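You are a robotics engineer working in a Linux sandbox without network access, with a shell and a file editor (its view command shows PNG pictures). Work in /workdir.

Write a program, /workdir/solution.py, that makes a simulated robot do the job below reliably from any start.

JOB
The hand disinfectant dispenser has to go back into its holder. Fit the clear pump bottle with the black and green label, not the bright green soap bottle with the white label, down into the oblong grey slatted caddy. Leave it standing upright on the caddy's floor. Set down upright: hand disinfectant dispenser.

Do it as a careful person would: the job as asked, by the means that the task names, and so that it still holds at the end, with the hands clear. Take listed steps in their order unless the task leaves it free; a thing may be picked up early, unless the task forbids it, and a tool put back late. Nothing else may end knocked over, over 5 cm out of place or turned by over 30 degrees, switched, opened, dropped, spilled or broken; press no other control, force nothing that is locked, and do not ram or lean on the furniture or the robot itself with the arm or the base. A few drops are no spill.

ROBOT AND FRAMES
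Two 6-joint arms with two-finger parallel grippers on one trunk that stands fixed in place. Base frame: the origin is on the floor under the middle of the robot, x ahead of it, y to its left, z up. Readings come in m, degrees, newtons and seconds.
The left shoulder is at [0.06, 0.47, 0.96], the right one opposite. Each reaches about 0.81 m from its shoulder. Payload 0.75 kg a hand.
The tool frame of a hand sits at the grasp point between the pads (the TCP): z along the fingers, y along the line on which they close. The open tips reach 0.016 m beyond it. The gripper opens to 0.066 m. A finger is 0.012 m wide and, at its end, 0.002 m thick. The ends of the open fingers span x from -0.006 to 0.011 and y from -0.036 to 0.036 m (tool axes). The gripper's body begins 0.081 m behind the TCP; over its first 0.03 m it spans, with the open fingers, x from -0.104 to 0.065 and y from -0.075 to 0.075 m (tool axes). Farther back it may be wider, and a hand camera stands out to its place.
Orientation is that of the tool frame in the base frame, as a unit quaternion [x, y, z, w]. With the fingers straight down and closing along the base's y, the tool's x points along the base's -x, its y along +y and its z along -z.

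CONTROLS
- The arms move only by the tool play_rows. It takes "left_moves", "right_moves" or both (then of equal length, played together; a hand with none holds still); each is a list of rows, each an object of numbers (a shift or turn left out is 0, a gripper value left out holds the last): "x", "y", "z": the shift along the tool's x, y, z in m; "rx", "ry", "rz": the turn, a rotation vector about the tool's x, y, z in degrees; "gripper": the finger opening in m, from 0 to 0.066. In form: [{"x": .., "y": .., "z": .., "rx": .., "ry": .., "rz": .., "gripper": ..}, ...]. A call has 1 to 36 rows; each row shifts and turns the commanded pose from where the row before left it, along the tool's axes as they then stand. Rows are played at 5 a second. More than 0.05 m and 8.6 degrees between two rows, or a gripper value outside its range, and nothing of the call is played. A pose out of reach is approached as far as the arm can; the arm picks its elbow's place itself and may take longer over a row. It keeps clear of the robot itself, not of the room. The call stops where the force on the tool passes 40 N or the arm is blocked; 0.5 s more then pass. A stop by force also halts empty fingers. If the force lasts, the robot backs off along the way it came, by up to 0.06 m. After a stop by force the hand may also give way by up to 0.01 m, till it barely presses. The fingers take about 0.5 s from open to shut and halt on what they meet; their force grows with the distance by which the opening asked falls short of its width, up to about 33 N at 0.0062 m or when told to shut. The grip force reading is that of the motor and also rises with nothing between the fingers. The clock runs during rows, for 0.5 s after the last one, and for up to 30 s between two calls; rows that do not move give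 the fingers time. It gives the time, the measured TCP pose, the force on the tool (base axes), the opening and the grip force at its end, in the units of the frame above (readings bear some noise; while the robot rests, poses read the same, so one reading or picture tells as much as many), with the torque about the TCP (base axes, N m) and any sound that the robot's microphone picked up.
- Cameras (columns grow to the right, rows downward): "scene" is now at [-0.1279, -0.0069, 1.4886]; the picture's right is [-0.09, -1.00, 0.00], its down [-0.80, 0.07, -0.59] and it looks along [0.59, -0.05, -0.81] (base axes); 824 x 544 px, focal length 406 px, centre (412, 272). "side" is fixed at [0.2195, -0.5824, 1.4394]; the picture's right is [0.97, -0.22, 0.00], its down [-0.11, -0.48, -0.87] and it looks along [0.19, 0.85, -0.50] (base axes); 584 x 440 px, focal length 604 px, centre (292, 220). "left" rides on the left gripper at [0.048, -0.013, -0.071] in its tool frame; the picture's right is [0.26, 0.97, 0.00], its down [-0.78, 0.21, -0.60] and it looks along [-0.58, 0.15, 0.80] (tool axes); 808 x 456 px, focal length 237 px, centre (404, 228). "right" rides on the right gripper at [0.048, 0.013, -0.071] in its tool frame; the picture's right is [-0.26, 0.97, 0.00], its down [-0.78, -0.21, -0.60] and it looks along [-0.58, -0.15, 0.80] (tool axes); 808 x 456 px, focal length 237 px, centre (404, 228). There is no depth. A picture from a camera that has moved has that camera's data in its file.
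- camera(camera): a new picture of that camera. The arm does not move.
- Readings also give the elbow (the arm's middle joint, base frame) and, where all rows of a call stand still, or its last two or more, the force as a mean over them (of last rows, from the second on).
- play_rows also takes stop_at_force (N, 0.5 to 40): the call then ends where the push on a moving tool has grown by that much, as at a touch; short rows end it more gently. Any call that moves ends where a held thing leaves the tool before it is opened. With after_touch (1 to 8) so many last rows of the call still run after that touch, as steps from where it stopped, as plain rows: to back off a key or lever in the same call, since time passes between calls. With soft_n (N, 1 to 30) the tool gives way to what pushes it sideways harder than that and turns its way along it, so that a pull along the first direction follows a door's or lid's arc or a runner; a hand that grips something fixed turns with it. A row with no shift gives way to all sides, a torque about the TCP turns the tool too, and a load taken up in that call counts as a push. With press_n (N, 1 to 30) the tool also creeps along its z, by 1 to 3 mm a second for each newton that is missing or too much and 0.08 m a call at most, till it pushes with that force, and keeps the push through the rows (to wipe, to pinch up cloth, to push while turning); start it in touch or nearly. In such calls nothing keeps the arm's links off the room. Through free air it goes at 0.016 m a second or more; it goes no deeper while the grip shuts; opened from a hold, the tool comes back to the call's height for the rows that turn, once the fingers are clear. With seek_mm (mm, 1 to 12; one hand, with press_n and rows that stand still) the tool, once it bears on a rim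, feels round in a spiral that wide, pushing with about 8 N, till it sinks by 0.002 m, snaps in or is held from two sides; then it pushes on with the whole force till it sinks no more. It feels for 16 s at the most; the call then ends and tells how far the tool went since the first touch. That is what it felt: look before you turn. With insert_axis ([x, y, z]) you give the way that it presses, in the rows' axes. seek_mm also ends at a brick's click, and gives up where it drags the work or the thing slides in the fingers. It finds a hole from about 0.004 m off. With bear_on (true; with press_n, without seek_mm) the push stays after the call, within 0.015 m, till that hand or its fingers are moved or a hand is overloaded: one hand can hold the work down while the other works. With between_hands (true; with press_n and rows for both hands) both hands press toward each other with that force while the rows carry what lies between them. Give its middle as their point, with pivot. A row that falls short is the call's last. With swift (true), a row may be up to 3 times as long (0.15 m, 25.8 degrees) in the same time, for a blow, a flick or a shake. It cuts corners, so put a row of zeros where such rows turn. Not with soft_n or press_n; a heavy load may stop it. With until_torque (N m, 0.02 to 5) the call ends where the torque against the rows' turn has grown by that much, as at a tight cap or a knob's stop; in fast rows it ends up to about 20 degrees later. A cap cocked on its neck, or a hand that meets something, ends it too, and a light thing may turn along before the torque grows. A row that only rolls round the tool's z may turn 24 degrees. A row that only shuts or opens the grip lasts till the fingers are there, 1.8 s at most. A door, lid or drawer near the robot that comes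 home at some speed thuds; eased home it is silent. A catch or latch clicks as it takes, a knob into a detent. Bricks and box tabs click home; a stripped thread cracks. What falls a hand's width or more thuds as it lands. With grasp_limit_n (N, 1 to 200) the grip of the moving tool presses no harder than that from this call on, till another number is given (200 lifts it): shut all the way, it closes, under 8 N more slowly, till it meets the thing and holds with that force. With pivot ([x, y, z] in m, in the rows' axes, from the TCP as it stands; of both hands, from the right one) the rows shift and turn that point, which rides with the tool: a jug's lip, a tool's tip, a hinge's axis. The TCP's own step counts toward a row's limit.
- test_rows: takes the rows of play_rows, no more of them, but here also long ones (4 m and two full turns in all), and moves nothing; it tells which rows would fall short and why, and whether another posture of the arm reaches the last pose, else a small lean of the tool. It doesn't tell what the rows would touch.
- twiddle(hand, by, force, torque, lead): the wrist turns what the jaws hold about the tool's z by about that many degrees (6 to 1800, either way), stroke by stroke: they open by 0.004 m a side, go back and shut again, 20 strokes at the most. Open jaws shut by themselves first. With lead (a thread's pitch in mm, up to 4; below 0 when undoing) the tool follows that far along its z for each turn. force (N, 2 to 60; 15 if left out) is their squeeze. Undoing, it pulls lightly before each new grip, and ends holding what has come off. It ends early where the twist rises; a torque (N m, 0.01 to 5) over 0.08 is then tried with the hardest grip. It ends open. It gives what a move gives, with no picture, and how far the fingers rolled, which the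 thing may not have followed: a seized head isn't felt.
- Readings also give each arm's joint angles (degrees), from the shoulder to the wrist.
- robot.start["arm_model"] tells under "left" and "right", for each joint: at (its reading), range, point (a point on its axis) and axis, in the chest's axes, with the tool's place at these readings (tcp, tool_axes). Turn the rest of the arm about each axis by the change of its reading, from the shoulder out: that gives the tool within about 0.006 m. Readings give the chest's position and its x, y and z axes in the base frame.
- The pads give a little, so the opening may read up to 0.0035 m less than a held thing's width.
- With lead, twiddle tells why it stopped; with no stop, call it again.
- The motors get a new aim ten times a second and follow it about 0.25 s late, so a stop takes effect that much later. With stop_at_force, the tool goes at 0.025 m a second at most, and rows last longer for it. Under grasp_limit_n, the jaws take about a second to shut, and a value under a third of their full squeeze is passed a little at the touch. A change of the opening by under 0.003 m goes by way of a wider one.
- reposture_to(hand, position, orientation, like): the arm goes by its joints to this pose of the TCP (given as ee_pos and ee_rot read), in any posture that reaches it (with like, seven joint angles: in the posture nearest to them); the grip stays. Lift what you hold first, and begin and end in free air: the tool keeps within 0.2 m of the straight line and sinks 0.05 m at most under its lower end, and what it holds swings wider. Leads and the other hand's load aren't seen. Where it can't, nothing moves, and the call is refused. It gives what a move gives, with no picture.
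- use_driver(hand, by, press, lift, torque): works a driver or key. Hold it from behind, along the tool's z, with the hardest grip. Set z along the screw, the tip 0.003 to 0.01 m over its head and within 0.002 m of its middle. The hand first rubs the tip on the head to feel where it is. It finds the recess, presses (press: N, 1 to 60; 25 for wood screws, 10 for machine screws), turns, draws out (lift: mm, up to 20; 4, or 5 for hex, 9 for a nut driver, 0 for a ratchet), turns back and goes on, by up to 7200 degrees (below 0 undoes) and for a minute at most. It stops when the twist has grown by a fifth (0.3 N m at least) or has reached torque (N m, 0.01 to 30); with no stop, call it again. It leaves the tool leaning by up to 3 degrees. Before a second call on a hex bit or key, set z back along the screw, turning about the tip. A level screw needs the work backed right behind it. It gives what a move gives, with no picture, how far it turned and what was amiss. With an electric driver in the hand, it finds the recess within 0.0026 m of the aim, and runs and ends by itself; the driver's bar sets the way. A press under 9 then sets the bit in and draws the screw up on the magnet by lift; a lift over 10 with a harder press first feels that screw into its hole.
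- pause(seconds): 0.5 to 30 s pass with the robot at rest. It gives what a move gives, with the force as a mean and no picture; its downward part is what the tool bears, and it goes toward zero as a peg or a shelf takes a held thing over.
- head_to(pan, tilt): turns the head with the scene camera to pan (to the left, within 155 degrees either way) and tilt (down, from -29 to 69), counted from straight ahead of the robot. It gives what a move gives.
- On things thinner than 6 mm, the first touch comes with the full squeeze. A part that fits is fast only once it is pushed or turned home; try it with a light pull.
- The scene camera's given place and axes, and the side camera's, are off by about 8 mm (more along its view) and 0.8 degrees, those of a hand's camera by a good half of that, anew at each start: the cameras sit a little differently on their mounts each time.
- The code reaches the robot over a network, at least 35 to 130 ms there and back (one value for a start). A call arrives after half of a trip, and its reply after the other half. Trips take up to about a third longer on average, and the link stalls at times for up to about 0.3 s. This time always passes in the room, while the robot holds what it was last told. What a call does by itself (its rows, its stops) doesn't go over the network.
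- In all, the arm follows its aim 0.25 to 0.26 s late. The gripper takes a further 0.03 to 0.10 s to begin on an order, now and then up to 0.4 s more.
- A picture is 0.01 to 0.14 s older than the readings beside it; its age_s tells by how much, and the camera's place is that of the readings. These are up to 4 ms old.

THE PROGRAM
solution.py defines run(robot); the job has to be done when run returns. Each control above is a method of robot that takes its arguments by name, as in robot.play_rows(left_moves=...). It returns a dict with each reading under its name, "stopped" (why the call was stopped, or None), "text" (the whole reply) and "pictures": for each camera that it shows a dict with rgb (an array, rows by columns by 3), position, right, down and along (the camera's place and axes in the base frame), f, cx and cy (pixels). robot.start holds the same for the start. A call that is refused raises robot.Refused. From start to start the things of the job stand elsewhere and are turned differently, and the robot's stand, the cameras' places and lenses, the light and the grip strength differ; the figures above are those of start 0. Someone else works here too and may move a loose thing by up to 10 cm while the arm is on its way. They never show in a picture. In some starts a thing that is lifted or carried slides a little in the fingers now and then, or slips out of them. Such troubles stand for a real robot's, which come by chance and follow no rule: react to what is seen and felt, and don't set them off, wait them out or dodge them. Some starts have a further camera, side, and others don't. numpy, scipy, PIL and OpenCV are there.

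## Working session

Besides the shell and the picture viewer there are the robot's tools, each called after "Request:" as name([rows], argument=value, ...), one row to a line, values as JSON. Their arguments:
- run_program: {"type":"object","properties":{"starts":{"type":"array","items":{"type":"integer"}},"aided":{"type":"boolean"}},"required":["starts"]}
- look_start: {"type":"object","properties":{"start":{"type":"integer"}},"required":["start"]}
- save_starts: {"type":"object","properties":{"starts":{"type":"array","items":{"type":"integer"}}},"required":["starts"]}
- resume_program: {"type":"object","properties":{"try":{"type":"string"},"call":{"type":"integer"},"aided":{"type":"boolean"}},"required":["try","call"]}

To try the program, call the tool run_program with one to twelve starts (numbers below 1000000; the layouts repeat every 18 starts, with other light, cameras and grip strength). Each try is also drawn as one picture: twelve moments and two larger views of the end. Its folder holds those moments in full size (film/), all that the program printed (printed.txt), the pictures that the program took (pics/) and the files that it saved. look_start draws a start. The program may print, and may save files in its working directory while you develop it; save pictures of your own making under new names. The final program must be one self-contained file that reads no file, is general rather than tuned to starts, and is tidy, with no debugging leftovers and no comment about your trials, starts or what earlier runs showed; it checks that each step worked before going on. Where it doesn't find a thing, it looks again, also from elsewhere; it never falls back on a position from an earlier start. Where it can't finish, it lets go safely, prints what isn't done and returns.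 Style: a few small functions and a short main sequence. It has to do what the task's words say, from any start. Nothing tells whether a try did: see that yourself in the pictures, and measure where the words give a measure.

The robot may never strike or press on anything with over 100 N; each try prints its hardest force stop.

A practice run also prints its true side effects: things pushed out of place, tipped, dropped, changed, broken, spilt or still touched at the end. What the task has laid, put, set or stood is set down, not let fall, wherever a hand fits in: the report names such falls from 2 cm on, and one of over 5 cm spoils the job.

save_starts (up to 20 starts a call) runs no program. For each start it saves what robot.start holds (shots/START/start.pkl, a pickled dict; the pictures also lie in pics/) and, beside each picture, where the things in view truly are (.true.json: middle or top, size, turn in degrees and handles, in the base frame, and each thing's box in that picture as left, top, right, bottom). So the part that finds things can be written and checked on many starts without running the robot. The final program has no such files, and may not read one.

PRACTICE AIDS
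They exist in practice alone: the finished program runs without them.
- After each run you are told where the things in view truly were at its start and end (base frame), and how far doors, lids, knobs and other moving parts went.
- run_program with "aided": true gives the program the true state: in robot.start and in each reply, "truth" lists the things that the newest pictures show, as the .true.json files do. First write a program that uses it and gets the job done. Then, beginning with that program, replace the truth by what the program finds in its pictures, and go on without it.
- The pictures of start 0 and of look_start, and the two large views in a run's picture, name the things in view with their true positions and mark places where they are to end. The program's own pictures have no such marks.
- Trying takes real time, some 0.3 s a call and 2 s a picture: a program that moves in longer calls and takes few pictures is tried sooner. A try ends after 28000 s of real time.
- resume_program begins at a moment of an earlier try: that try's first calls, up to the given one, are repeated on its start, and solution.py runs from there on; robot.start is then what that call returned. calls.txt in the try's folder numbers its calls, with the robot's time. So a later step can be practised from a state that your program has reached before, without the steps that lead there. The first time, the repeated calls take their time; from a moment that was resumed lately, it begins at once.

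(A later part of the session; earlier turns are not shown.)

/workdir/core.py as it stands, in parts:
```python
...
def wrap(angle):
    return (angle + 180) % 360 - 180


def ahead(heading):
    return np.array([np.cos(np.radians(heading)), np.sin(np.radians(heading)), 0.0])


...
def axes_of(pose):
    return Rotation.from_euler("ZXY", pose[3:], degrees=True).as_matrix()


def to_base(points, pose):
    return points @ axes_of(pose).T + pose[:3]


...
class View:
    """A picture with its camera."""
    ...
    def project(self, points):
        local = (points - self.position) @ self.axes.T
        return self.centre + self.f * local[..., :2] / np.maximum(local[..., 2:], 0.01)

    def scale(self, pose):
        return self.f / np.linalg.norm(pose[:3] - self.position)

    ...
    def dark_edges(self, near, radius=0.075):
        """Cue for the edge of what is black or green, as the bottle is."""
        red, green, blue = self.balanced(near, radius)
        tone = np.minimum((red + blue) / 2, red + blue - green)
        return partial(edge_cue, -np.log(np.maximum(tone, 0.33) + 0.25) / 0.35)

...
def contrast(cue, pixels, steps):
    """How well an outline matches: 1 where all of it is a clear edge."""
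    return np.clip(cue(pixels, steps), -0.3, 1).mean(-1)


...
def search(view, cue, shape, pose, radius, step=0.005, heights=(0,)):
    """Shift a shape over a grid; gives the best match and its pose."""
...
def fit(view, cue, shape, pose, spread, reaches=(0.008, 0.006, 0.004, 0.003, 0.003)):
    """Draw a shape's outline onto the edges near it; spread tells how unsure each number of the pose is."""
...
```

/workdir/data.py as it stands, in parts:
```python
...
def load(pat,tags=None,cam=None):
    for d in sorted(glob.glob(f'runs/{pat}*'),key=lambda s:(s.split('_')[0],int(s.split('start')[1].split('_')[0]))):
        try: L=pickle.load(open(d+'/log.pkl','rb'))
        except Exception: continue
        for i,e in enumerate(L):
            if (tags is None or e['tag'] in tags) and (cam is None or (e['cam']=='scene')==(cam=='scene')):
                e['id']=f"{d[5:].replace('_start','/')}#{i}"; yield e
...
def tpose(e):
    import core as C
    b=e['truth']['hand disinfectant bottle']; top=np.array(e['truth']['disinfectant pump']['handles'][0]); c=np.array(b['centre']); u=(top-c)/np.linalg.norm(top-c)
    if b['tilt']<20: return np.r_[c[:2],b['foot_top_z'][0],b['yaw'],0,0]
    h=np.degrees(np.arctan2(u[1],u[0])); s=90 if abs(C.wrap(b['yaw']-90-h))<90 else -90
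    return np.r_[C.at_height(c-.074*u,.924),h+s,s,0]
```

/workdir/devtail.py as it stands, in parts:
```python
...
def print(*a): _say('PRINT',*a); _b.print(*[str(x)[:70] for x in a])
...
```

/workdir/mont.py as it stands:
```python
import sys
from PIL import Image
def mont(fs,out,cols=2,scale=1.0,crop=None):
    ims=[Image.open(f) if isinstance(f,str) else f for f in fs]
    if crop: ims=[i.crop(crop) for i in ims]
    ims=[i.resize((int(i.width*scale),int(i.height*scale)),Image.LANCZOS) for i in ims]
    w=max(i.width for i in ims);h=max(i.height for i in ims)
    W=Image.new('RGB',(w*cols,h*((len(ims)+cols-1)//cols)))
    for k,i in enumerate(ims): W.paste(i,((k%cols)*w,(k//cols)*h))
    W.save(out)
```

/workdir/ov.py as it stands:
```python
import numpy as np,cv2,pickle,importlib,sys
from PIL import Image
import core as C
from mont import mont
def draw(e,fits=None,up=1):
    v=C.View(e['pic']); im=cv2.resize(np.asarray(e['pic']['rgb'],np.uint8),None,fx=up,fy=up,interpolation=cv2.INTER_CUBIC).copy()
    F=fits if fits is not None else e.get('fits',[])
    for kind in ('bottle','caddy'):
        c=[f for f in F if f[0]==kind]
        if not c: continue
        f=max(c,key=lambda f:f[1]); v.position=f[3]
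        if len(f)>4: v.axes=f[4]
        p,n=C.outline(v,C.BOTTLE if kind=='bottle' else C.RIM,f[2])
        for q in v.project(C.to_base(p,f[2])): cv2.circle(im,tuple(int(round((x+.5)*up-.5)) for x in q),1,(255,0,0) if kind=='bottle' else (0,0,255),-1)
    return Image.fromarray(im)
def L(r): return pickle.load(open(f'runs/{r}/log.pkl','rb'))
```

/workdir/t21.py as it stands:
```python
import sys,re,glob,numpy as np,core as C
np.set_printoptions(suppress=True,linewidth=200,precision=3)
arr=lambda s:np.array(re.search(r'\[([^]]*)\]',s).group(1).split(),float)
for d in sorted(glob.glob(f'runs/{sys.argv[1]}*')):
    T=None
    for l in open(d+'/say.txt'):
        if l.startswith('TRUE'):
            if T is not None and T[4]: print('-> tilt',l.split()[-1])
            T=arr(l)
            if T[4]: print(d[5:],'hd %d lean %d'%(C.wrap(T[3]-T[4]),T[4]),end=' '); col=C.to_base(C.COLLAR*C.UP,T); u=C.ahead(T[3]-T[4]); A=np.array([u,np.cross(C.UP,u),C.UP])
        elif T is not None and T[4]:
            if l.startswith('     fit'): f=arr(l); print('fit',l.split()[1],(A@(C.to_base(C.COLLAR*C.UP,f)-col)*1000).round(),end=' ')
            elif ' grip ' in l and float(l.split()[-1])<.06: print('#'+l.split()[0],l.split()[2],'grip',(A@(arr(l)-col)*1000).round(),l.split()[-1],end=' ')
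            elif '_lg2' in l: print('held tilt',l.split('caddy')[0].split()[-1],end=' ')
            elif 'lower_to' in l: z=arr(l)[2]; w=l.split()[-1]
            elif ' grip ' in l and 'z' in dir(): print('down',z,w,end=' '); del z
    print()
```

```bash
cd /workdir && python t21.py 025 | grep . | cut -c10-; cat > t27.py <<'E'
from ov import *
from data import *
import sys
ims=[]
for e in load(sys.argv[1],['look_closer']):
    T=tpose(e)
    if e['truth']['hand disinfectant bottle']['centre'][2]>1: continue
    F=[f for f in e['fits'] if f[0]=='bottle']; f=max(F,key=lambda f:f[1])
    ok=f[2][4]==T[4] and abs(C.wrap(f[2][3]-T[3]))<15
    print(e['id'],T[4],['%.2f'%max(g[1] for g in F if g[2][4]==l) for l in (0,90,-90)],((f[2]-T)[:2]*1000).round(),'' if ok else 'WRONG')
    ims.append(draw(e).crop((270,50,530,280)))
mont(ims[:15],'pics/a.png',5,1.1)
E
python t27.py 025
```

```text
202 hd 108 lean -90 fit 0.76 [ 2. -1. -3.] #38 l grip [ 2. -3. -9.] 0.0301 held tilt 9 down 1.035 0.0297 -> tilt 0
205 hd 84 lean -90 
207 hd -122 lean -90 fit 0.81 [-13.  -7.  -5.] #36 l grip [-13.  -5.  -4.] 0.0302 held tilt 5 down 1.024 0.0299 -> tilt 0
207 hd 40 lean 90 fit 0.88 [12. -4.  9.] #106 l grip [13. -7. -5.] 0.0299 held tilt 2 down 1.055 0.0296 -> tilt 0
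025/200#5 -90.0 ['0.46', '0.58', '0.57'] [-4. 83.] WRONG
025/200#7 -90.0 ['0.46', '0.58', '0.56'] [-37.  39.] WRONG
025/200#9 -90.0 ['0.42', '0.56', '0.56'] [-5. 84.] WRONG
025/202#1 0.0 ['0.85', '0.50', '0.40'] [1. 2.] 
025/202#6 -90.0 ['0.51', '0.53', '0.71'] [1. 4.] 
025/205#1 0.0 ['0.68', '0.53', '0.51'] [-15.   1.] 
025/207#6 -90.0 ['0.51', '0.53', '0.78'] [ 9. 15.] 
025/207#10 0.0 ['0.64', '0.47', '0.42'] [ 3. 19.] WRONG
025/207#21 90.0 ['0.60', '0.69', '0.58'] [15. 23.] 
```

View /workdir/pics/a.png

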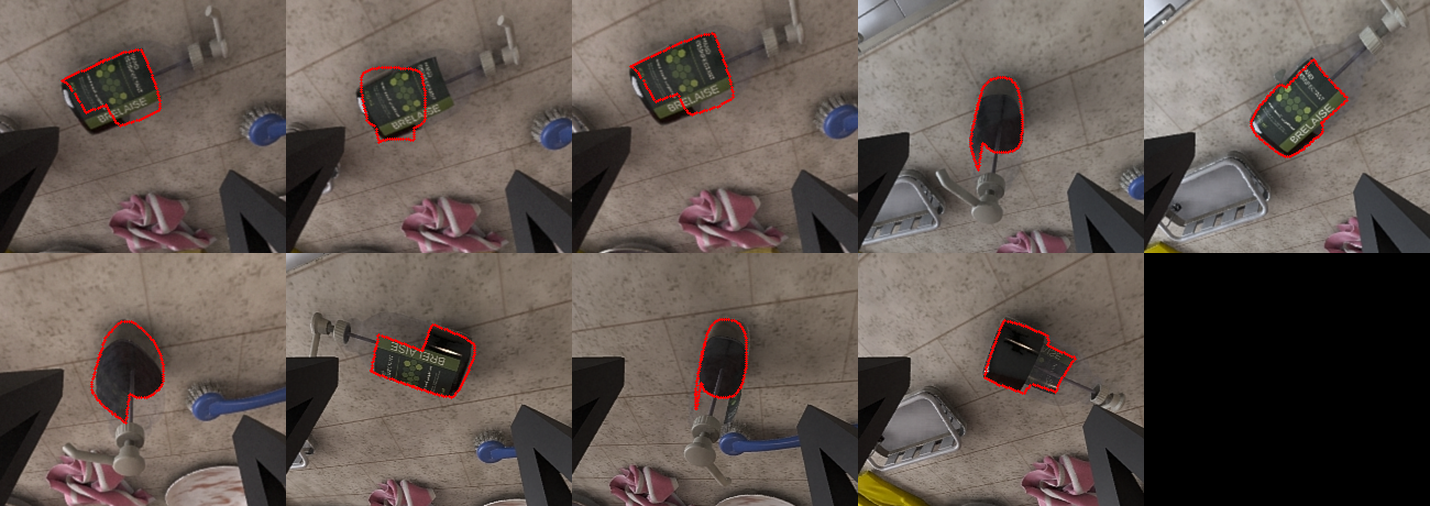

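```bash
cd /workdir && sed -i 's/Rotation.from_euler("ZXY", pose\[3:\], degrees=True)/Rotation.from_euler("ZYX", pose[[3, 5, 4]], degrees=True)/' core.py && cat > t28.py <<'E'
from ov import *
from data import *
from itertools import product
from functools import partial
from multiprocessing import Pool
def tube(v,p):
    px=v.project(C.to_base(np.linspace(.1,.125,8)[:,None]*C.UP,p)); d=px[-1]-px[0]; n=np.array([-d[1],d[0]])/np.linalg.norm(d)
    img=v.__dict__.setdefault('dl',-np.log(v.rgb[...,0]+20)/.3)
    sh=np.arange(-.008,.0081,.001)*v.scale(p)
    return C.contrast(partial(C.line_cue,img),px+sh[:,None,None]*n,n).max()
def one(e):
    v=C.View(e['pic']); T=tpose(e); near=C.to_base(.035*C.UP,T); near=np.r_[near[:2],.9,0,0,0]
    cue=v.dark_edges(near); out=[]
    for z,lean in ((.9,0),(.924,90),(.924,-90)):
        for yaw in range(0,360,20):
            m,p=C.search(v,cue,C.BOTTLE,np.r_[near[:2]-(.03*C.ahead(yaw-lean)[:2] if lean else 0),z,yaw,lean,0],.045)
            m,p=C.fit(v,cue,C.BOTTLE,p,[.02,.02,0,40,0,20 if lean else 0])
            ok=(lean==0)==(T[4]==0) and (lean==0 or (abs(C.wrap(p[3]-p[4]-T[3]+T[4]))<15 and lean==T[4]))
            out.append((m,tube(v,p),ok,lean,p[5]))
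    return e['id'],e['cam'],T[4],np.array(out)
E=[e for e in load('02[2-9]',['_run','survey','look_closer']) if 'disinfectant pump' in e['truth']]+list(load('019',['_run']))
def fresh(e):
    b=e['truth']['hand disinfectant bottle']; return b['tilt'] in(0,89,90) and .9<b['centre'][2]<.977 and (b['tilt']==0 or abs(np.linalg.norm(np.array(e['truth']['disinfectant pump']['handles'][0])-b['centre'])-.1)<.005)
E=[e for e in E if fresh(e)]
U=[e for e in E if tpose(e)[4]==0 and (e['cam']!='scene' or max(f[1] for f in e['fits'] if f[0]=='bottle')<.88)]
E=[e for e in E if tpose(e)[4] and e['id'] not in('024/200#6','024/200#8','024/200#10','024/200#12')]+U
with Pool(2) as P: R=P.map(one,E)
pickle.dump(R,open('t28.pkl','wb'))
for cam in('scene','hand'):
  for lying in (1,0):
    S=[r for r in R if (r[1]=='scene')==(cam=='scene') and (r[2]!=0)==lying]
    for w in (0,.15,.3,.5):
        mg=[]
        for r in S:
            o=r[3]; sc=o[:,0]+w*o[:,1]; mg.append((sc[o[:,2]>0].max() if o[:,2].any() else 0)-sc[o[:,2]==0].max())
        print(cam,'lying' if lying else 'upright',len(S),w,np.sort(mg)[:6].round(2),S[np.argmin(mg)][0])
E
time python t28.py
```

```text
scene lying 41 0 [0.04 0.04 0.05 0.06 0.06 0.06] 019/205#4
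scene lying 41 0.15 [0.03 0.05 0.06 0.08 0.09 0.09] 019/205#19
scene lying 41 0.3 [0.   0.02 0.03 0.08 0.08 0.11] 019/205#19
scene lying 41 0.5 [-0.06 -0.03  0.    0.07  0.1   0.11] 022/200#12
scene upright 27 0 [-0.    0.01  0.03  0.03  0.03  0.05] 025/207#15
scene upright 27 0.15 [-0.07 -0.06 -0.06 -0.01  0.    0.02] 022/202#18
scene upright 27 0.3 [-0.15 -0.14 -0.13 -0.07 -0.03 -0.01] 022/202#18
scene upright 27 0.5 [-0.26 -0.25 -0.21 -0.14 -0.07 -0.05] 022/202#18
hand lying 6 0 [0.15 0.15 0.16 0.18 0.18 0.18] 025/207#21
hand lying 6 0.15 [0.2  0.21 0.22 0.24 0.28 0.34] 025/207#21
hand lying 6 0.3 [0.22 0.23 0.27 0.27 0.34 0.5 ] 025/200#7
hand lying 6 0.5 [0.25 0.26 0.27 0.28 0.35 0.7 ] 025/200#7
hand upright 3 0 [0.11 0.15 0.34] 025/207#10
hand upright 3 0.15 [0.14 0.18 0.39] 025/207#10
hand upright 3 0.3 [0.17 0.22 0.4 ] 025/207#10
hand upright 3 0.5 [0.2  0.26 0.42] 025/207#10
real	2m23.247s
user	4m31.613s
sys	0m0.781s
```

```bash
cd /workdir && ls && wc core.py && cat core.py
```

```text
aided.py
brief.sh
core.py
core_v1.py
core_v2.py
core_v3.py
crops.py
data.py
devlog.py
devtail.py
hold.py
mont.py
motion.py
old
ov.py
pics
reach.py
runs
shots
solution.py
start0
summ.py
t1.py
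t10.py
t11.py
t12.py
t13.py
t14.py
t15.py
t16.py
t17.py
t18.py
t19.py
t2.py
t20.py
t21.py
t22.py
t23.py
t24.py
t25.py
t26.py
t27.py
t28.pkl
t28.py
t3.py
t4.py
t5.py
t6.py
t7.py
t8.py
t9.py
topple.py
vis.py
  699  4062 33164 core.py
"""Stand the hand disinfectant dispenser upright in the grey caddy.

Things are found by fitting their outlines to the pictures. A pose is
[x, y, z, yaw, lean, lean] in metres and degrees, taken at the middle of the foot.
"""
from collections import namedtuple
from functools import partial
from heapq import nlargest
from itertools import product
from operator import itemgetter

import cv2
import numpy as np
from scipy.ndimage import map_coordinates
from scipy.optimize import least_squares
from scipy.spatial.transform import Rotation, Slerp

UP = np.array([0.0, 0.0, 1.0])
COUNTER, CADDY_FLOOR, CADDY_RIM = 0.9, 0.907, 0.949
GRIP = 0.081                    # height of the grip over the bottle's foot
COLLAR = 0.134                  # height of the pump's collar over the bottle's foot
LYING = COUNTER + 0.024         # height of the bottle's axis when it has fallen over
CARRY = CADDY_RIM + 0.113       # height of the hand while it carries the bottle
OPEN = 0.066
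LINK, HAND, REACH = 0.303, 0.2, 0.595

Plan = namedtuple("Plan", "arm heading pitch spot end_heading into_caddy")


class Trouble(Exception):
    """A step did not go as it should."""


# ---------------------------------------------------------------- shapes

def wrap(angle):
    return (angle + 180) % 360 - 180


def ahead(heading):
    return np.array([np.cos(np.radians(heading)), np.sin(np.radians(heading)), 0.0])


def facing(heading, pitch):
    """Tool orientation with the fingers pitched down and closing level."""
    return Rotation.from_euler("ZY", [heading, 90 + pitch], degrees=True)


def at_height(point, z):
    return np.array([point[0], point[1], z])


def level(direction):
    return at_height(direction, 0) / np.linalg.norm(direction[:2])


def axes_of(pose):
    return Rotation.from_euler("ZYX", pose[[3, 5, 4]], degrees=True).as_matrix()


def to_base(points, pose):
    return points @ axes_of(pose).T + pose[:3]


def to_local(point, pose):
    return (point[:3] - pose[:3]) @ axes_of(pose)


def oval(a, b, z, power=2.0):
    turn = (np.arange(40) + 0.5) * np.pi / 20
    c, s = np.cos(turn), np.sin(turn)
    r = (abs(c) ** power + abs(s) ** power) ** (-1 / power)
    return np.stack([a * r * c, b * r * s, np.full(40, z)], -1)


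def oblong(a, b, z, slope=0.0, corner=0.016):
    points = oval(corner, corner, z)
    points += np.sign(points) * [a - corner, b - corner, 0]
    return points + slope * points[:, 1:2] * UP


def bottle_shape():
    """The bottle's dark parts, each convex: the liquid and strips of the label."""
    liquid = [oval(0.0345 * k, 0.023 * k, z, 2.8) for k, z in ((0.92, -0.001), (1, 0.016), (1, 0.048))]
    x = np.array([-0.032, -0.025, -0.012, 0.004, 0.018])
    y = -0.0235 * (1 - abs(x / 0.035) ** 2.8) ** (1 / 2.8)
    label = [np.array([[x[j] * k, y[j] * k, z] for j in (i, i + 1) for k, z in ((1, 0.04), (0.97, 0.096))])
             for i in range(4)]
    return [np.concatenate(liquid)] + label


BOTTLE = bottle_shape()
CADDY = [np.concatenate([oblong(0.1025, 0.051, 0.035, -0.2), oblong(0.1, 0.049, 0.016), oblong(0.096, 0.047, 0)])]
RIM = [oblong(0.098, 0.047, 0.036, -0.21)]
FINGERTIPS = [np.array([[9, 33, 16], [-1, 33, 16], [9, 34, 16], [-6.6, 33, -12], [13, 33, -12], [15, 45.4, -12]])
              * [0.001, 0.001 * side, 0.001] for side in (1, -1)]


# ---------------------------------------------------------------- seeing

def sample(image, pixels):
    return map_coordinates(image, [pixels[..., 1], pixels[..., 0]], order=1, mode="nearest")


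def edge_cue(image, pixels, steps):
    return sample(image, pixels - steps) - sample(image, pixels + steps)


def line_cue(image, pixels, steps):
    steps = 3 * steps / np.linalg.norm(steps, axis=-1, keepdims=True)
    return sample(image, pixels) - np.maximum(sample(image, pixels - steps), sample(image, pixels + steps))


class View:
    """A picture with its camera."""

    def __init__(self, picture):
        self.rgb = cv2.GaussianBlur(np.asarray(picture["rgb"], np.float32), (0, 0), 0.8)
        self.position = np.array(picture["position"], float)
        self.axes = np.array([picture["right"], picture["down"], picture["along"]], float)
        self.f, self.centre = picture["f"], np.array([picture["cx"], picture["cy"]]) - 0.5

    def project(self, points):
        local = (points - self.position) @ self.axes.T
        return self.centre + self.f * local[..., :2] / np.maximum(local[..., 2:], 0.01)

    def scale(self, pose):
        return self.f / np.linalg.norm(pose[:3] - self.position)

    def colours(self, points):
        return np.stack([sample(self.rgb[..., c], self.project(points)) for c in range(3)], -1)

    def balanced(self, near, radius):
        """Red, green and blue as shares of the counter's colour around a place."""
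        around = np.concatenate([oval(r, r, 0) for r in (radius, 0.8 * radius)]) + near[:3]
        return np.moveaxis((self.rgb + 3) / (np.median(self.colours(around), 0) + 3), -1, 0)

    def dark_edges(self, near, radius=0.075):
        """Cue for the edge of what is black or green, as the bottle is."""
        red, green, blue = self.balanced(near, radius)
        tone = np.minimum((red + blue) / 2, red + blue - green)
        return partial(edge_cue, -np.log(np.maximum(tone, 0.33) + 0.25) / 0.35)

    def grey_edges(self, near):
        """Cue for the edge of what is bluer than the beige counter, as the caddy is."""
        red, _, blue = self.balanced(near, 0.15)
        return partial(edge_cue, np.clip(np.log((blue + 0.05) / (red + 0.05)) / 0.12, 0, 1.2))

    def bright_lines(self):
        """Cue for a thin light line, as the caddy's rim is."""
        return partial(line_cue, np.log(self.rgb[..., 2] + 20) / 0.1)


def look(robot, camera):
    return View(robot.camera(camera=camera)["pictures"][camera])


def outline(view, shape, pose, count=90):
    """Points of a shape that lie on its outline in a view, and their outward directions there."""
    pixels = [view.project(to_base(part, pose)).astype(np.float32) for part in shape]
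    corners = [cv2.convexHull(p, returnPoints=False)[:, 0] for p in pixels]
    hulls = [p[c] for p, c in zip(pixels, corners)]
    gap = max(cv2.arcLength(hull, True) for hull in hulls) / count
    points, normals = [], []
    for part, corner, hull in zip(shape, corners, hulls):
        sides = np.roll(hull, -1, 0) - hull
        ends = np.r_[0, np.cumsum(np.linalg.norm(sides, axis=1))]
        for along in np.arange(gap / 2, ends[-1], gap):
            i = np.searchsorted(ends, along) - 1
            length = ends[i + 1] - ends[i]
            share, normal = (along - ends[i]) / length, np.array([sides[i, 1], -sides[i, 0]]) / length
            beside = tuple(map(float, hull[i] + share * sides[i] + 0.5 * normal))
            if all(cv2.pointPolygonTest(other, beside, False) < 0 for other in hulls):
                points.append((1 - share) * part[corner[i]] + share * part[corner[(i + 1) % len(corner)]])
                normals.append(normal)
    return np.array(points), np.array(normals)


def contrast(cue, pixels, steps):
    """How well an outline matches: 1 where all of it is a clear edge."""
    return np.clip(cue(pixels, steps), -0.3, 1).mean(-1)


def best(scored):
    return max(scored, key=itemgetter(0))


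def search(view, cue, shape, pose, radius, step=0.005, heights=(0,)):
    """Shift a shape over a grid; gives the best match and its pose."""
    points, normals = outline(view, shape, pose, 40)
    span = np.arange(-radius, radius + step / 2, step)
    shifts = np.array(list(product(span, span, heights)))
    pixels = view.project(to_base(points, pose) + shifts[:, None])
    matches = contrast(cue, pixels, 0.9 * step * view.scale(pose) * normals)
    return matches.max(), pose + np.r_[shifts[matches.argmax()], 0, 0, 0]


def nearest_edges(cue, pixels, normals, reach):
    """The strongest edge across the outline at each of its points, and how clear it is."""
    steps = np.arange(-reach, reach + 0.01, 0.25)
    lines = pixels[:, None] + steps[:, None] * normals[:, None]
    slopes = cue(lines, normals[:, None])
    peak = (slopes * (1 - 0.3 * (steps / reach) ** 2)).argmax(1)
    weights = np.clip(slopes[np.arange(len(peak)), peak] / 0.4, 0, 1) * (abs(steps[peak]) < reach - 0.3)
    return pixels + steps[peak, None] * normals, weights


def fit(view, cue, shape, pose, spread, reaches=(0.008, 0.006, 0.004, 0.003, 0.003)):
    """Draw a shape's outline onto the edges near it; spread tells how unsure each number of the pose is."""
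    first, moves = pose, np.diag(spread)[np.flatnonzero(spread)]
    change = np.zeros(len(moves))
    for reach in np.maximum(2.5, np.array(reaches) * view.scale(pose)):
        points, normals = outline(view, shape, pose)
        edges, weights = nearest_edges(cue, view.project(to_base(points, pose)), normals, reach)

        def misfit(trial):
            off = ((view.project(to_base(points, first + trial @ moves)) - edges) * normals).sum(1)
            return np.r_[0.7 * weights * off / (1 + (3 * off / reach) ** 2) ** 0.375, trial]

        change = least_squares(misfit, change, method="lm").x
        pose = first + change @ moves
    points, normals = outline(view, shape, pose)
    return contrast(cue, view.project(to_base(points, pose)), max(1.5, 0.003 * view.scale(pose)) * normals), pose


def find_caddy(view):
    """The caddy is sought by its tint and pinned down by its rim."""
    tint, rim = view.grey_edges(np.array([0.48, 0.0, COUNTER])), view.bright_lines()
    guesses = [search(view, tint, CADDY, np.array([x, y, COUNTER, yaw, 0, 0]), 0.12, 0.008)
               for x, y, yaw in product((0.36, 0.58), (-0.3, -0.06, 0.18), range(42, 139, 12))]
    _, rough = best(search(view, rim, RIM, guess + [0, 0, 0, turn, 0, 0], 0.018, 0.002)
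                    for (_, guess), turn in product(nlargest(6, guesses, itemgetter(0)), (-4, 0, 4)))
    match, pose = fit(view, rim, RIM, rough, [0.02, 0.02, 0, 15, 0, 0], (0.005, 0.004, 0.004))
    return pose if match + search(view, tint, CADDY, pose, 0, 0.008)[0] > 0.7 else None


def fit_stance(view, near, height, lean):
    """The best match near a place for the bottle with a given lean, turned any way."""
    cue = view.dark_edges(near)
    guesses = [search(view, cue, BOTTLE, np.r_[near[:2], height, yaw, lean, 0], 0.045) for yaw in range(0, 360, 20)]
    return best(fit(view, cue, BOTTLE, guess, [0.02, 0.02, 0, 40, 0, 0]) for _, guess in nlargest(10, guesses, itemgetter(0)))


def find_bottle(view, caddy):
    """The best match for the upright bottle, on the counter or in the caddy."""
    cue = view.dark_edges(np.array([0.45, 0.1, COUNTER]), 0.14)
    _, rough = best(search(view, cue, BOTTLE, np.array([x, y, COUNTER, yaw, 0, 0]), 0.12, 0.008)
                    for x, y, yaw in product((0.34, 0.58), (-0.3, -0.06, 0.18, 0.42), range(0, 360, 45)))
    return fit_stance(view, rough, CADDY_FLOOR if gap_to(caddy, rough) < 0 else COUNTER, 0)


def gap_to(caddy, point):
    """Level distance from the caddy's outline; below zero inside it."""
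    beyond = abs(to_local(point, caddy)[:2]) - [0.103, 0.052]
    return np.linalg.norm(np.maximum(beyond, 0)) + min(beyond.max(), 0)


def is_bare(view, pose, a, b):
    """Whether an oval of a surface is all of one colour."""
    rings = [oval(a * k, b * k, 0, 3) for k in np.arange(0.1, 1.05, 0.1)]
    colours = view.colours(to_base(np.concatenate(rings), pose)) + 3
    return abs(np.log(colours / np.median(colours, 0))).max() < 0.42


def stands_in(view, caddy, bottle):
    _, pose = fit(view, view.dark_edges(bottle), BOTTLE, bottle, [0.02, 0.02, 0, 10, 0, 15])
    return abs(pose[5]) < 12 and all(abs(to_local(pose, caddy)[:2]) < [0.065, 0.024])


# ---------------------------------------------------------------- moving

class Arm:
    """One arm: keeps its commanded pose, its last readings and its camera's true place."""

    def __init__(self, robot, name):
        self.robot, self.name, self.reply = robot, name, robot.start
        self.side = 1 if name == "left" else -1
        self.shoulder = np.add(robot.start["chest position"], robot.start["arm_model"][name]["point"][1])
        self.aim, self.aim_turn = self.position(), self.turn()
        self.camera_error = (0, np.zeros(6))
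        self.misses = 0

    def position(self):
        return np.array(self.reply[self.name + "_ee_pos"])

    def turn(self):
        return Rotation.from_quat(self.reply[self.name + "_ee_rot"])

    def width(self):
        return self.reply[self.name + "_width"]

    def wrist(self, position, turn):
        return position - HAND * turn.apply(UP) - self.shoulder

    def slopes(self, position, turn):
        """How steeply the upper arm and the forearm rise in a pose, in radians."""
        wrist = self.wrist(position, turn)
        span = np.linalg.norm(wrist)
        return np.arcsin(wrist[2] / span) + np.array([1, -1]) * np.arccos(min(span / (2 * LINK), 1))

    def ease(self, position, turn):
        """1 for a comfortable pose, less near the arm's limits, below 0 beyond them."""
        wrist, rise = self.wrist(position, turn), self.slopes(position, turn)[1]
        span = np.linalg.norm(wrist)
        if not 0.18 < span < REACH:
            return -1
        x, y, z = turn.inv().apply(np.cos(rise) * level(wrist) + np.sin(rise) * UP)
        bend, twist = np.degrees([np.arctan2(np.hypot(x, y), z), np.arctan2(abs(y), -x)])
        return min((REACH - span) / 0.04, (115 - bend) / 25, bend / 25, (160 - twist) / 25, 1)

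    def fell_short(self):
        angle = np.degrees((self.aim_turn.inv() * self.turn()).magnitude())
        return angle > 7 or np.linalg.norm((self.position() - self.aim)[:2]) > 0.02

    def play(self, rows):
        for i in range(0, len(rows), 36):
            self.reply = self.robot.play_rows(**{self.name + "_moves": rows[i:i + 36]})
            if self.reply["stopped"] or self.fell_short():
                self.aim, self.aim_turn = self.position(), self.turn()
            if self.reply["stopped"]:
                raise Trouble(self.reply["stopped"])

    def row_to(self, position, turn):
        """The row that takes the commanded pose there, drawn in where the arm is too short."""
        wrist = self.wrist(position, turn)
        excess = 1 - np.sqrt(0.6 ** 2 - wrist[2] ** 2) / np.linalg.norm(wrist[:2])
        position = position - max(0, excess) * at_height(wrist, 0)
        back = self.aim_turn.inv()
        numbers = np.r_[back.apply(position - self.aim), (back * turn).as_rotvec(degrees=True)]
        self.aim, self.aim_turn = position, turn
< truncated lines 386-457 >
...--------------------------------------------- planning

def ease_at(arm, place, heading, pitch, height=CARRY + 0.006):
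    return arm.ease(at_height(place, height), facing(heading, pitch))


def grasps(arms, bottle, pitches, skews):
    """Ways to take the bottle across its narrow side, each with its merit."""
    for arm, end, pitch, skew in product(arms, (0, 180), pitches, skews):
        heading = wrap(bottle[3] + end + skew)
        ease = min(ease_at(arm, bottle[:3] - back * ahead(heading), heading, pitch, COUNTER + 0.11) for back in (0, 0.07))
        if ease > 0:
            yield ease - (35 - pitch) / 25 - abs(skew) / 12, arm, heading, pitch


def plans_into_caddy(arms, bottle, caddy, spots):
    for merit, arm, heading, pitch in grasps([arm for arm in arms if arm.misses < 2] or arms, bottle, (35, 30), (0,)):
        for spot, slant in product(spots, (0, 5, 10, 15)):
            end_heading = caddy[3] - 90 - arm.side * (90 - slant)
            ease = ease_at(arm, spot, end_heading, pitch)
            if ease > 0.1 and abs(end_heading - heading) < 170:
                cost = slant / 30 + 5 * np.linalg.norm(spot - spots[0])
                yield merit + min(ease, 0.7) - cost, Plan(arm, heading, pitch, spot, end_heading, True)


def plans_via_counter(arms, view, bottle, caddy, spots):
    """Ways to stand the bottle on bare counter so that an arm can take it on into the caddy."""
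    stops = [np.array([x, y, COUNTER]) for x in np.linspace(bottle[0], caddy[0] - 0.06, 3)
             for y in caddy[1] + np.arange(0.15, 0.46, 0.05)]
    stops = [stop for stop in stops if gap_to(caddy, stop) > 0.08 and is_bare(view, np.r_[stop, 0, 0, 0], 0.06, 0.06)]
    ways = list(grasps(arms, bottle, (35, 30, 25), (0, -10, 10, -20, 20)))
    for stop, end_heading in product(stops, range(-90, 91, 15)):
        onward = [merit for merit, _ in plans_into_caddy(arms, np.r_[stop, end_heading, 0, 0], caddy, spots)]
        for merit, arm, heading, pitch in ways if onward else ():
            ease = ease_at(arm, stop, end_heading, pitch)
            if ease > 0 and abs(end_heading - heading) < 170:
                cost = np.linalg.norm(stop - bottle[:3]) + abs(end_heading - heading) / 500
                yield merit + ease + max(onward) - cost, Plan(arm, heading, pitch, stop, end_heading, False)


def choose_plan(arms, view, bottle, caddy):
    middle, *others = [to_base(np.array([along, -0.003, CADDY_FLOOR - COUNTER]), caddy) for along in (0, 0.012, -0.012, 0.025)]
    in_sight = 0.005 * ahead(caddy[3] - 90)
    spots = [spot for spot in others if is_bare(view, np.r_[spot + in_sight, caddy[3:]], 0.048, 0.01)] + [middle]
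    plans = list(plans_into_caddy(arms, bottle, caddy, spots)) or list(plans_via_counter(arms, view, bottle, caddy, spots))
    if not plans:
        raise Trouble("no arm reaches the bottle")
    return best(plans)[1]


def plans_to_stand_up(arms, bottle):
    """Ways to take the lying bottle's collar from above and swing it up over its foot, each with its merit."""
    heading, collar = bottle[3] - bottle[4], to_base(COLLAR * UP, bottle)
    top = at_height(to_base(0.025 * UP, bottle), COUNTER + COLLAR + 0.02)
    shares = np.linspace(0, 1, 5)
    places = [collar + (top - collar) * [share, share, np.sqrt(share)] for share in shares]
    for arm, pitch, roll, turn in product(arms, (75, 90, 105), (0, -13, 13, -26, 26), range(-120, 121, 20)):
        take = Rotation.from_rotvec(np.radians(roll) * ahead(heading)) * facing(heading, pitch)
        turns = Slerp([0, 1], Rotation.concatenate([take, facing(heading + turn, max(pitch - 85, 0))]))
        swing = list(zip(places, turns(shares)))
        ease = min(arm.ease(*pose) for pose in swing)
        if ease > 0:
            yield min(ease, 0.8) + pitch / 100 - abs(roll) / 80 - abs(turn) / 400, (arm, swing)


# ---------------------------------------------------------------- the steps

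def look_closer(arms, near):
    """Tell with the nearer hand's camera whether the bottle stands or lies at a place."""
    arm = min(arms, key=lambda arm: np.linalg.norm(near[:3] - arm.shoulder))
    x, y, _ = near[:3] - arm.shoulder
    heading = np.degrees(np.arctan2(y, x))
    arm.move(at_height(near[:3] - 0.08 * ahead(heading), 1.13), facing(heading, 80))
    view = arm.look()
    arm.park()
    return best(fit_stance(view, near, *stance) for stance in ((near[2], 0), (LYING, 90), (LYING, -90)))


def survey(robot, arms):
    """Find the caddy and the bottle, looking closer and in other directions if need be."""
    for pan, tilt in ((3, 45), (25, 50), (-20, 50)):
        robot.head_to(pan=pan, tilt=tilt)
        view = look(robot, "scene")
        caddy = find_caddy(view)
        if caddy is not None:
            match, bottle = find_bottle(view, caddy)
            if match < (0.62 if gap_to(caddy, bottle) < 0 else 0.84):
                match, bottle = look_closer(arms, bottle)
            if match > 0.6:
                return view, bottle, caddy
    raise Trouble("the caddy is not in sight" if caddy is None else "the bottle is not in sight")


def sight_from_hand(arm, expected, leeway, lean=3):
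    """The bottle's pose as the hand's camera sees it, if it shows near the expected one."""
    view = arm.look()
    cue = view.dark_edges(expected)
    _, rough = search(view, cue, BOTTLE, np.r_[expected[:4], 90 * round(expected[4] / 90), 0], leeway, heights=(-0.008, 0, 0.008))
    match, pose = fit(view, cue, BOTTLE, rough, [0.03, 0.03, 0.012, 8, lean, 2])
    return pose if match > 0.4 and abs(pose[3] - expected[3]) < 22 else None


def sight_from_head(view, expected, least_match):
    """Where the head camera sees the foot of the held bottle, taking its height as known."""
    cue = view.dark_edges(expected)
    match, pose = fit(view, cue, BOTTLE, search(view, cue, BOTTLE, expected, 0.05)[1], [0.02, 0.02, 0, 4, 2, 5])
    return pose[:3] if match > least_match else None


class Transfer:
    """One go at taking the bottle to the spot of a plan."""

    def __init__(self, robot, plan, bottle, caddy):
        self.robot, self.plan, self.arm, self.bottle, self.caddy = robot, plan, plan.arm, bottle, caddy
        self.spot, self.end_heading, self.skew = plan.spot, plan.end_heading, plan.heading - bottle[3]
        self.width = None           # the fingers' opening on the bottle's body
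        self.to_foot = None         # from the hand's reading to where the head camera has the bottle's foot
        self.way = []               # the poses passed with the bottle in hand

    def approach(self):
        """Close in on the bottle, looking again at each stage, till it is between the fingers."""
        arm, bottle, pitch = self.arm, self.bottle, self.plan.pitch

        def grip_point(back=0.0, up=0.0):
            return at_height(to_base(0.06 * UP, bottle), self.bottle[2] + GRIP + up) - back * ahead(bottle[3] + self.skew)

        for back, up, steep, leeway in ((0.1, 0.145, 60, 0.06), (0.085, 0.03, pitch + 7, 0.035), (0.048, 0.012, pitch + 3, 0.02)):
            for _ in range(3):
                arm.move(grip_point(back, up), facing(bottle[3] + self.skew, steep))
                bottle = sight_from_hand(arm, bottle, leeway)
                if bottle is None:
                    raise Trouble("the bottle is not where it was seen")
                if up > 0.1 or abs((grip_point() - arm.position()) @ ahead(bottle[3] + self.skew + 90)) < back / 7:
                    break
        arm.move(grip_point(-0.003), facing(bottle[3] + self.skew, pitch), step=0.012)
        arm.rise_to(grip_point()[2])

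    def grip(self):
        arm = self.arm
        arm.grip(0)
        if not 0.041 < arm.width() < 0.059:
            raise Trouble("the fingers did not close on the bottle's body")
        expected = np.r_[arm.position()[:2], self.bottle[2:]]
        if np.linalg.norm(expected - self.bottle) < 0.04:
            expected = self.bottle
        foot = sight_from_head(self.follow_caddy()[0], expected, 0.58)
        self.to_foot = (expected[:3] if foot is None else foot) - arm.position()
        self.width, self.way = arm.width(), [(at_height(arm.aim, CARRY), arm.aim_turn)]

    def holds_well(self):
        return self.arm.width() > min(self.width, 0.0475) - 0.0025

    def follow_caddy(self):
        """Look from the head and move the spot along with the caddy; gives the view and whether it showed."""
        view = look(self.robot, "scene")
        caddy = find_caddy(view)
        if caddy is not None and self.plan.into_caddy:
            self.spot = to_base(to_local(self.spot, self.caddy), caddy)
            self.end_heading += caddy[3] - self.caddy[3]
        self.caddy = self.caddy if caddy is None else caddy
        return view, caddy is not None

    def carry_to(self, place):
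        """Go there in short legs, feeling after each that the bottle is still held."""
        start, turn = self.way[-1]
        end = at_height(place, CARRY)
        turns = Slerp([0, 1], Rotation.concatenate([turn, facing(self.end_heading, self.plan.pitch)]))
        for share in np.linspace(0, 1, 2 + int(np.linalg.norm(end - start) / 0.055))[len(self.way) > 1:]:
            self.way.append((start + share * (end - start), turns(share)))
            self.arm.hover(*self.way[-1])
            if not self.holds_well():
                raise Trouble("the bottle slid in the fingers")

    def miss(self, why):
        """Trouble at the caddy counts against the arm, so that the other gets its turn."""
        self.arm.misses += 1
        return Trouble(why)

    def locate_foot(self):
        """The held bottle's foot. Its depth in the head camera's view is unsure, so the arm's reckoning counts too."""
        view, caddy_seen = self.follow_caddy()
        reckoned = self.arm.position() + self.to_foot
        seen = sight_from_head(view, np.r_[reckoned, self.end_heading - self.skew, 0, 0], 0.5)
        if seen is None or not caddy_seen:
            raise self.miss("the bottle is not seen over the caddy")
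        ray = (seen - view.position) / np.linalg.norm(seen - view.position)
        return seen + np.clip((reckoned - seen) @ ray, -0.015, 0.018) * ray

    def centre(self):
        """Shift the bottle till it is seen over its spot; gives how far its foot hangs under the hand."""
        arm = self.arm
        for _ in range(5):
            to_foot = self.locate_foot() - arm.position()
            along, across, _ = (self.spot - to_foot - arm.aim) @ axes_of(self.caddy)
            if abs(along) < 0.014 and abs(across) < 0.004:
                return -to_foot[2]
            self.carry_to(arm.aim + axes_of(self.caddy) @ [along * (abs(along) > 0.012), across, 0])
        raise self.miss("the bottle does not come over the caddy")

    def set_down(self):
        arm, hang = self.arm, self.centre() if self.plan.into_caddy else -self.to_foot[2]
        arm.move(at_height(arm.aim, CADDY_RIM + hang), step=0.01)
        arm.lower_to_touch()
        if self.plan.into_caddy and arm.position()[2] - hang > CADDY_FLOOR + 0.024 and self.holds_well():
            raise self.miss("the bottle stopped short of the caddy's floor")

    def put_back(self):
        """Stand the bottle on the last clear place of its way, or in the caddy if it has slid into it."""
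        arm = self.arm
        clear = [stage for stage in self.way if gap_to(self.caddy, stage[0]) > 0.055]
        place, turn = (self.way[:1] + clear)[-1]
        if self.holds_well():
            arm.hover(at_height(arm.aim, CARRY + 0.01), arm.aim_turn)
        elif gap_to(self.caddy, (self.way[-2][0] + self.way[-1][0]) / 2 + self.to_foot) < 0:
            place, turn = self.caddy[:3] - self.to_foot + 0.02 * ahead(self.caddy[3]), facing(self.end_heading, self.plan.pitch)
        arm.hover(at_height(place, arm.position()[2] + 0.003), turn)
        arm.lower_to_touch()

    def check_upright(self):
        """A lean across the caddy shows only from the hand."""
        foot = at_height(self.arm.position() + 0.085 * ahead(self.end_heading), CADDY_FLOOR)
        pose = sight_from_hand(self.arm, np.r_[foot, self.end_heading - self.skew, 0, 0], 0.025, lean=10)
        if pose is not None and abs(pose[4]) > 14:
            raise Trouble("the bottle leans")

    def run(self):
        """Tells whether the bottle was set down in the caddy."""
        done = attempt(self.approach, self.grip, lambda: self.carry_to(self.spot - self.to_foot), self.set_down)
        if not done and self.way and self.arm.holds():
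            attempt(self.put_back) or attempt(self.arm.lower_to_touch)
        attempt(self.arm.let_go) or self.arm.let_go()
        done = done and self.plan.into_caddy and attempt(self.check_upright)
        self.arm.park()
        return done


def swing_up(arm, bottle, swing):
    """Take the lying bottle lightly by its collar, turn it upright and set it on the counter."""
    take = swing[0][1]
    lookout = to_base(0.02 * UP, bottle) - 0.075 * take.apply(UP)
    arm.move(lookout + 0.12 * UP, take)
    arm.move(lookout)
    bottle = sight_from_hand(arm, bottle, 0.04, lean=8)
    if bottle is None:
        raise Trouble("the fallen bottle is not where it was seen")
    collar = to_base(COLLAR * UP, bottle)
    collar[2] = max(LYING, collar[2] - 0.012)
    arm.hover(collar - 0.075 * take.apply(UP), take)
    arm.move(collar, step=0.012)
    arm.lower_to_touch(collar[2] - 0.002)
    arm.grip(0)
    if not 0.012 < arm.width() < 0.044:
        raise Trouble("the fingers did not close on the bottle's collar")
    for pose in swing[1:]:
        arm.hover(*pose)
    arm.lower_to_touch()


def stand_up(arms, bottle):
    plans = list(plans_to_stand_up(arms, bottle))
    if not plans:
        raise Trouble("no arm reaches the fallen bottle")
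    arm, swing = best(plans)[1]
    attempt(lambda: swing_up(arm, bottle, swing))
    attempt(arm.let_go) or arm.let_go()
    arm.park()


def attempt(*steps):
    """Take steps in turn till one goes wrong; tells whether all went well."""
    try:
        for step in steps:
            step()
    except Trouble as trouble:
        print("Trouble:", trouble)
        return False
    return True


def run(robot):
    arms = [Arm(robot, name) for name in ("left", "right")]
    try:
        for arm in arms:
            arm.calibrate(robot.start["pictures"][arm.name])
            arm.park()
        view, bottle, caddy = survey(robot, arms)
        for _ in range(8):
            if bottle[4]:
                placed = stand_up(arms, bottle)
            else:
                placed = Transfer(robot, choose_plan(arms, view, bottle, caddy), bottle, caddy).run()
            view, bottle, caddy = survey(robot, arms)
            if placed and stands_in(view, caddy, bottle):
                print("The dispenser stands in the caddy.")
                return
        print("Not done: the dispenser could not be set down in the caddy.")
    except (Trouble, robot.Refused) as trouble:
        print("Not done: the dispenser is not seen standing in the caddy, as", trouble)
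```

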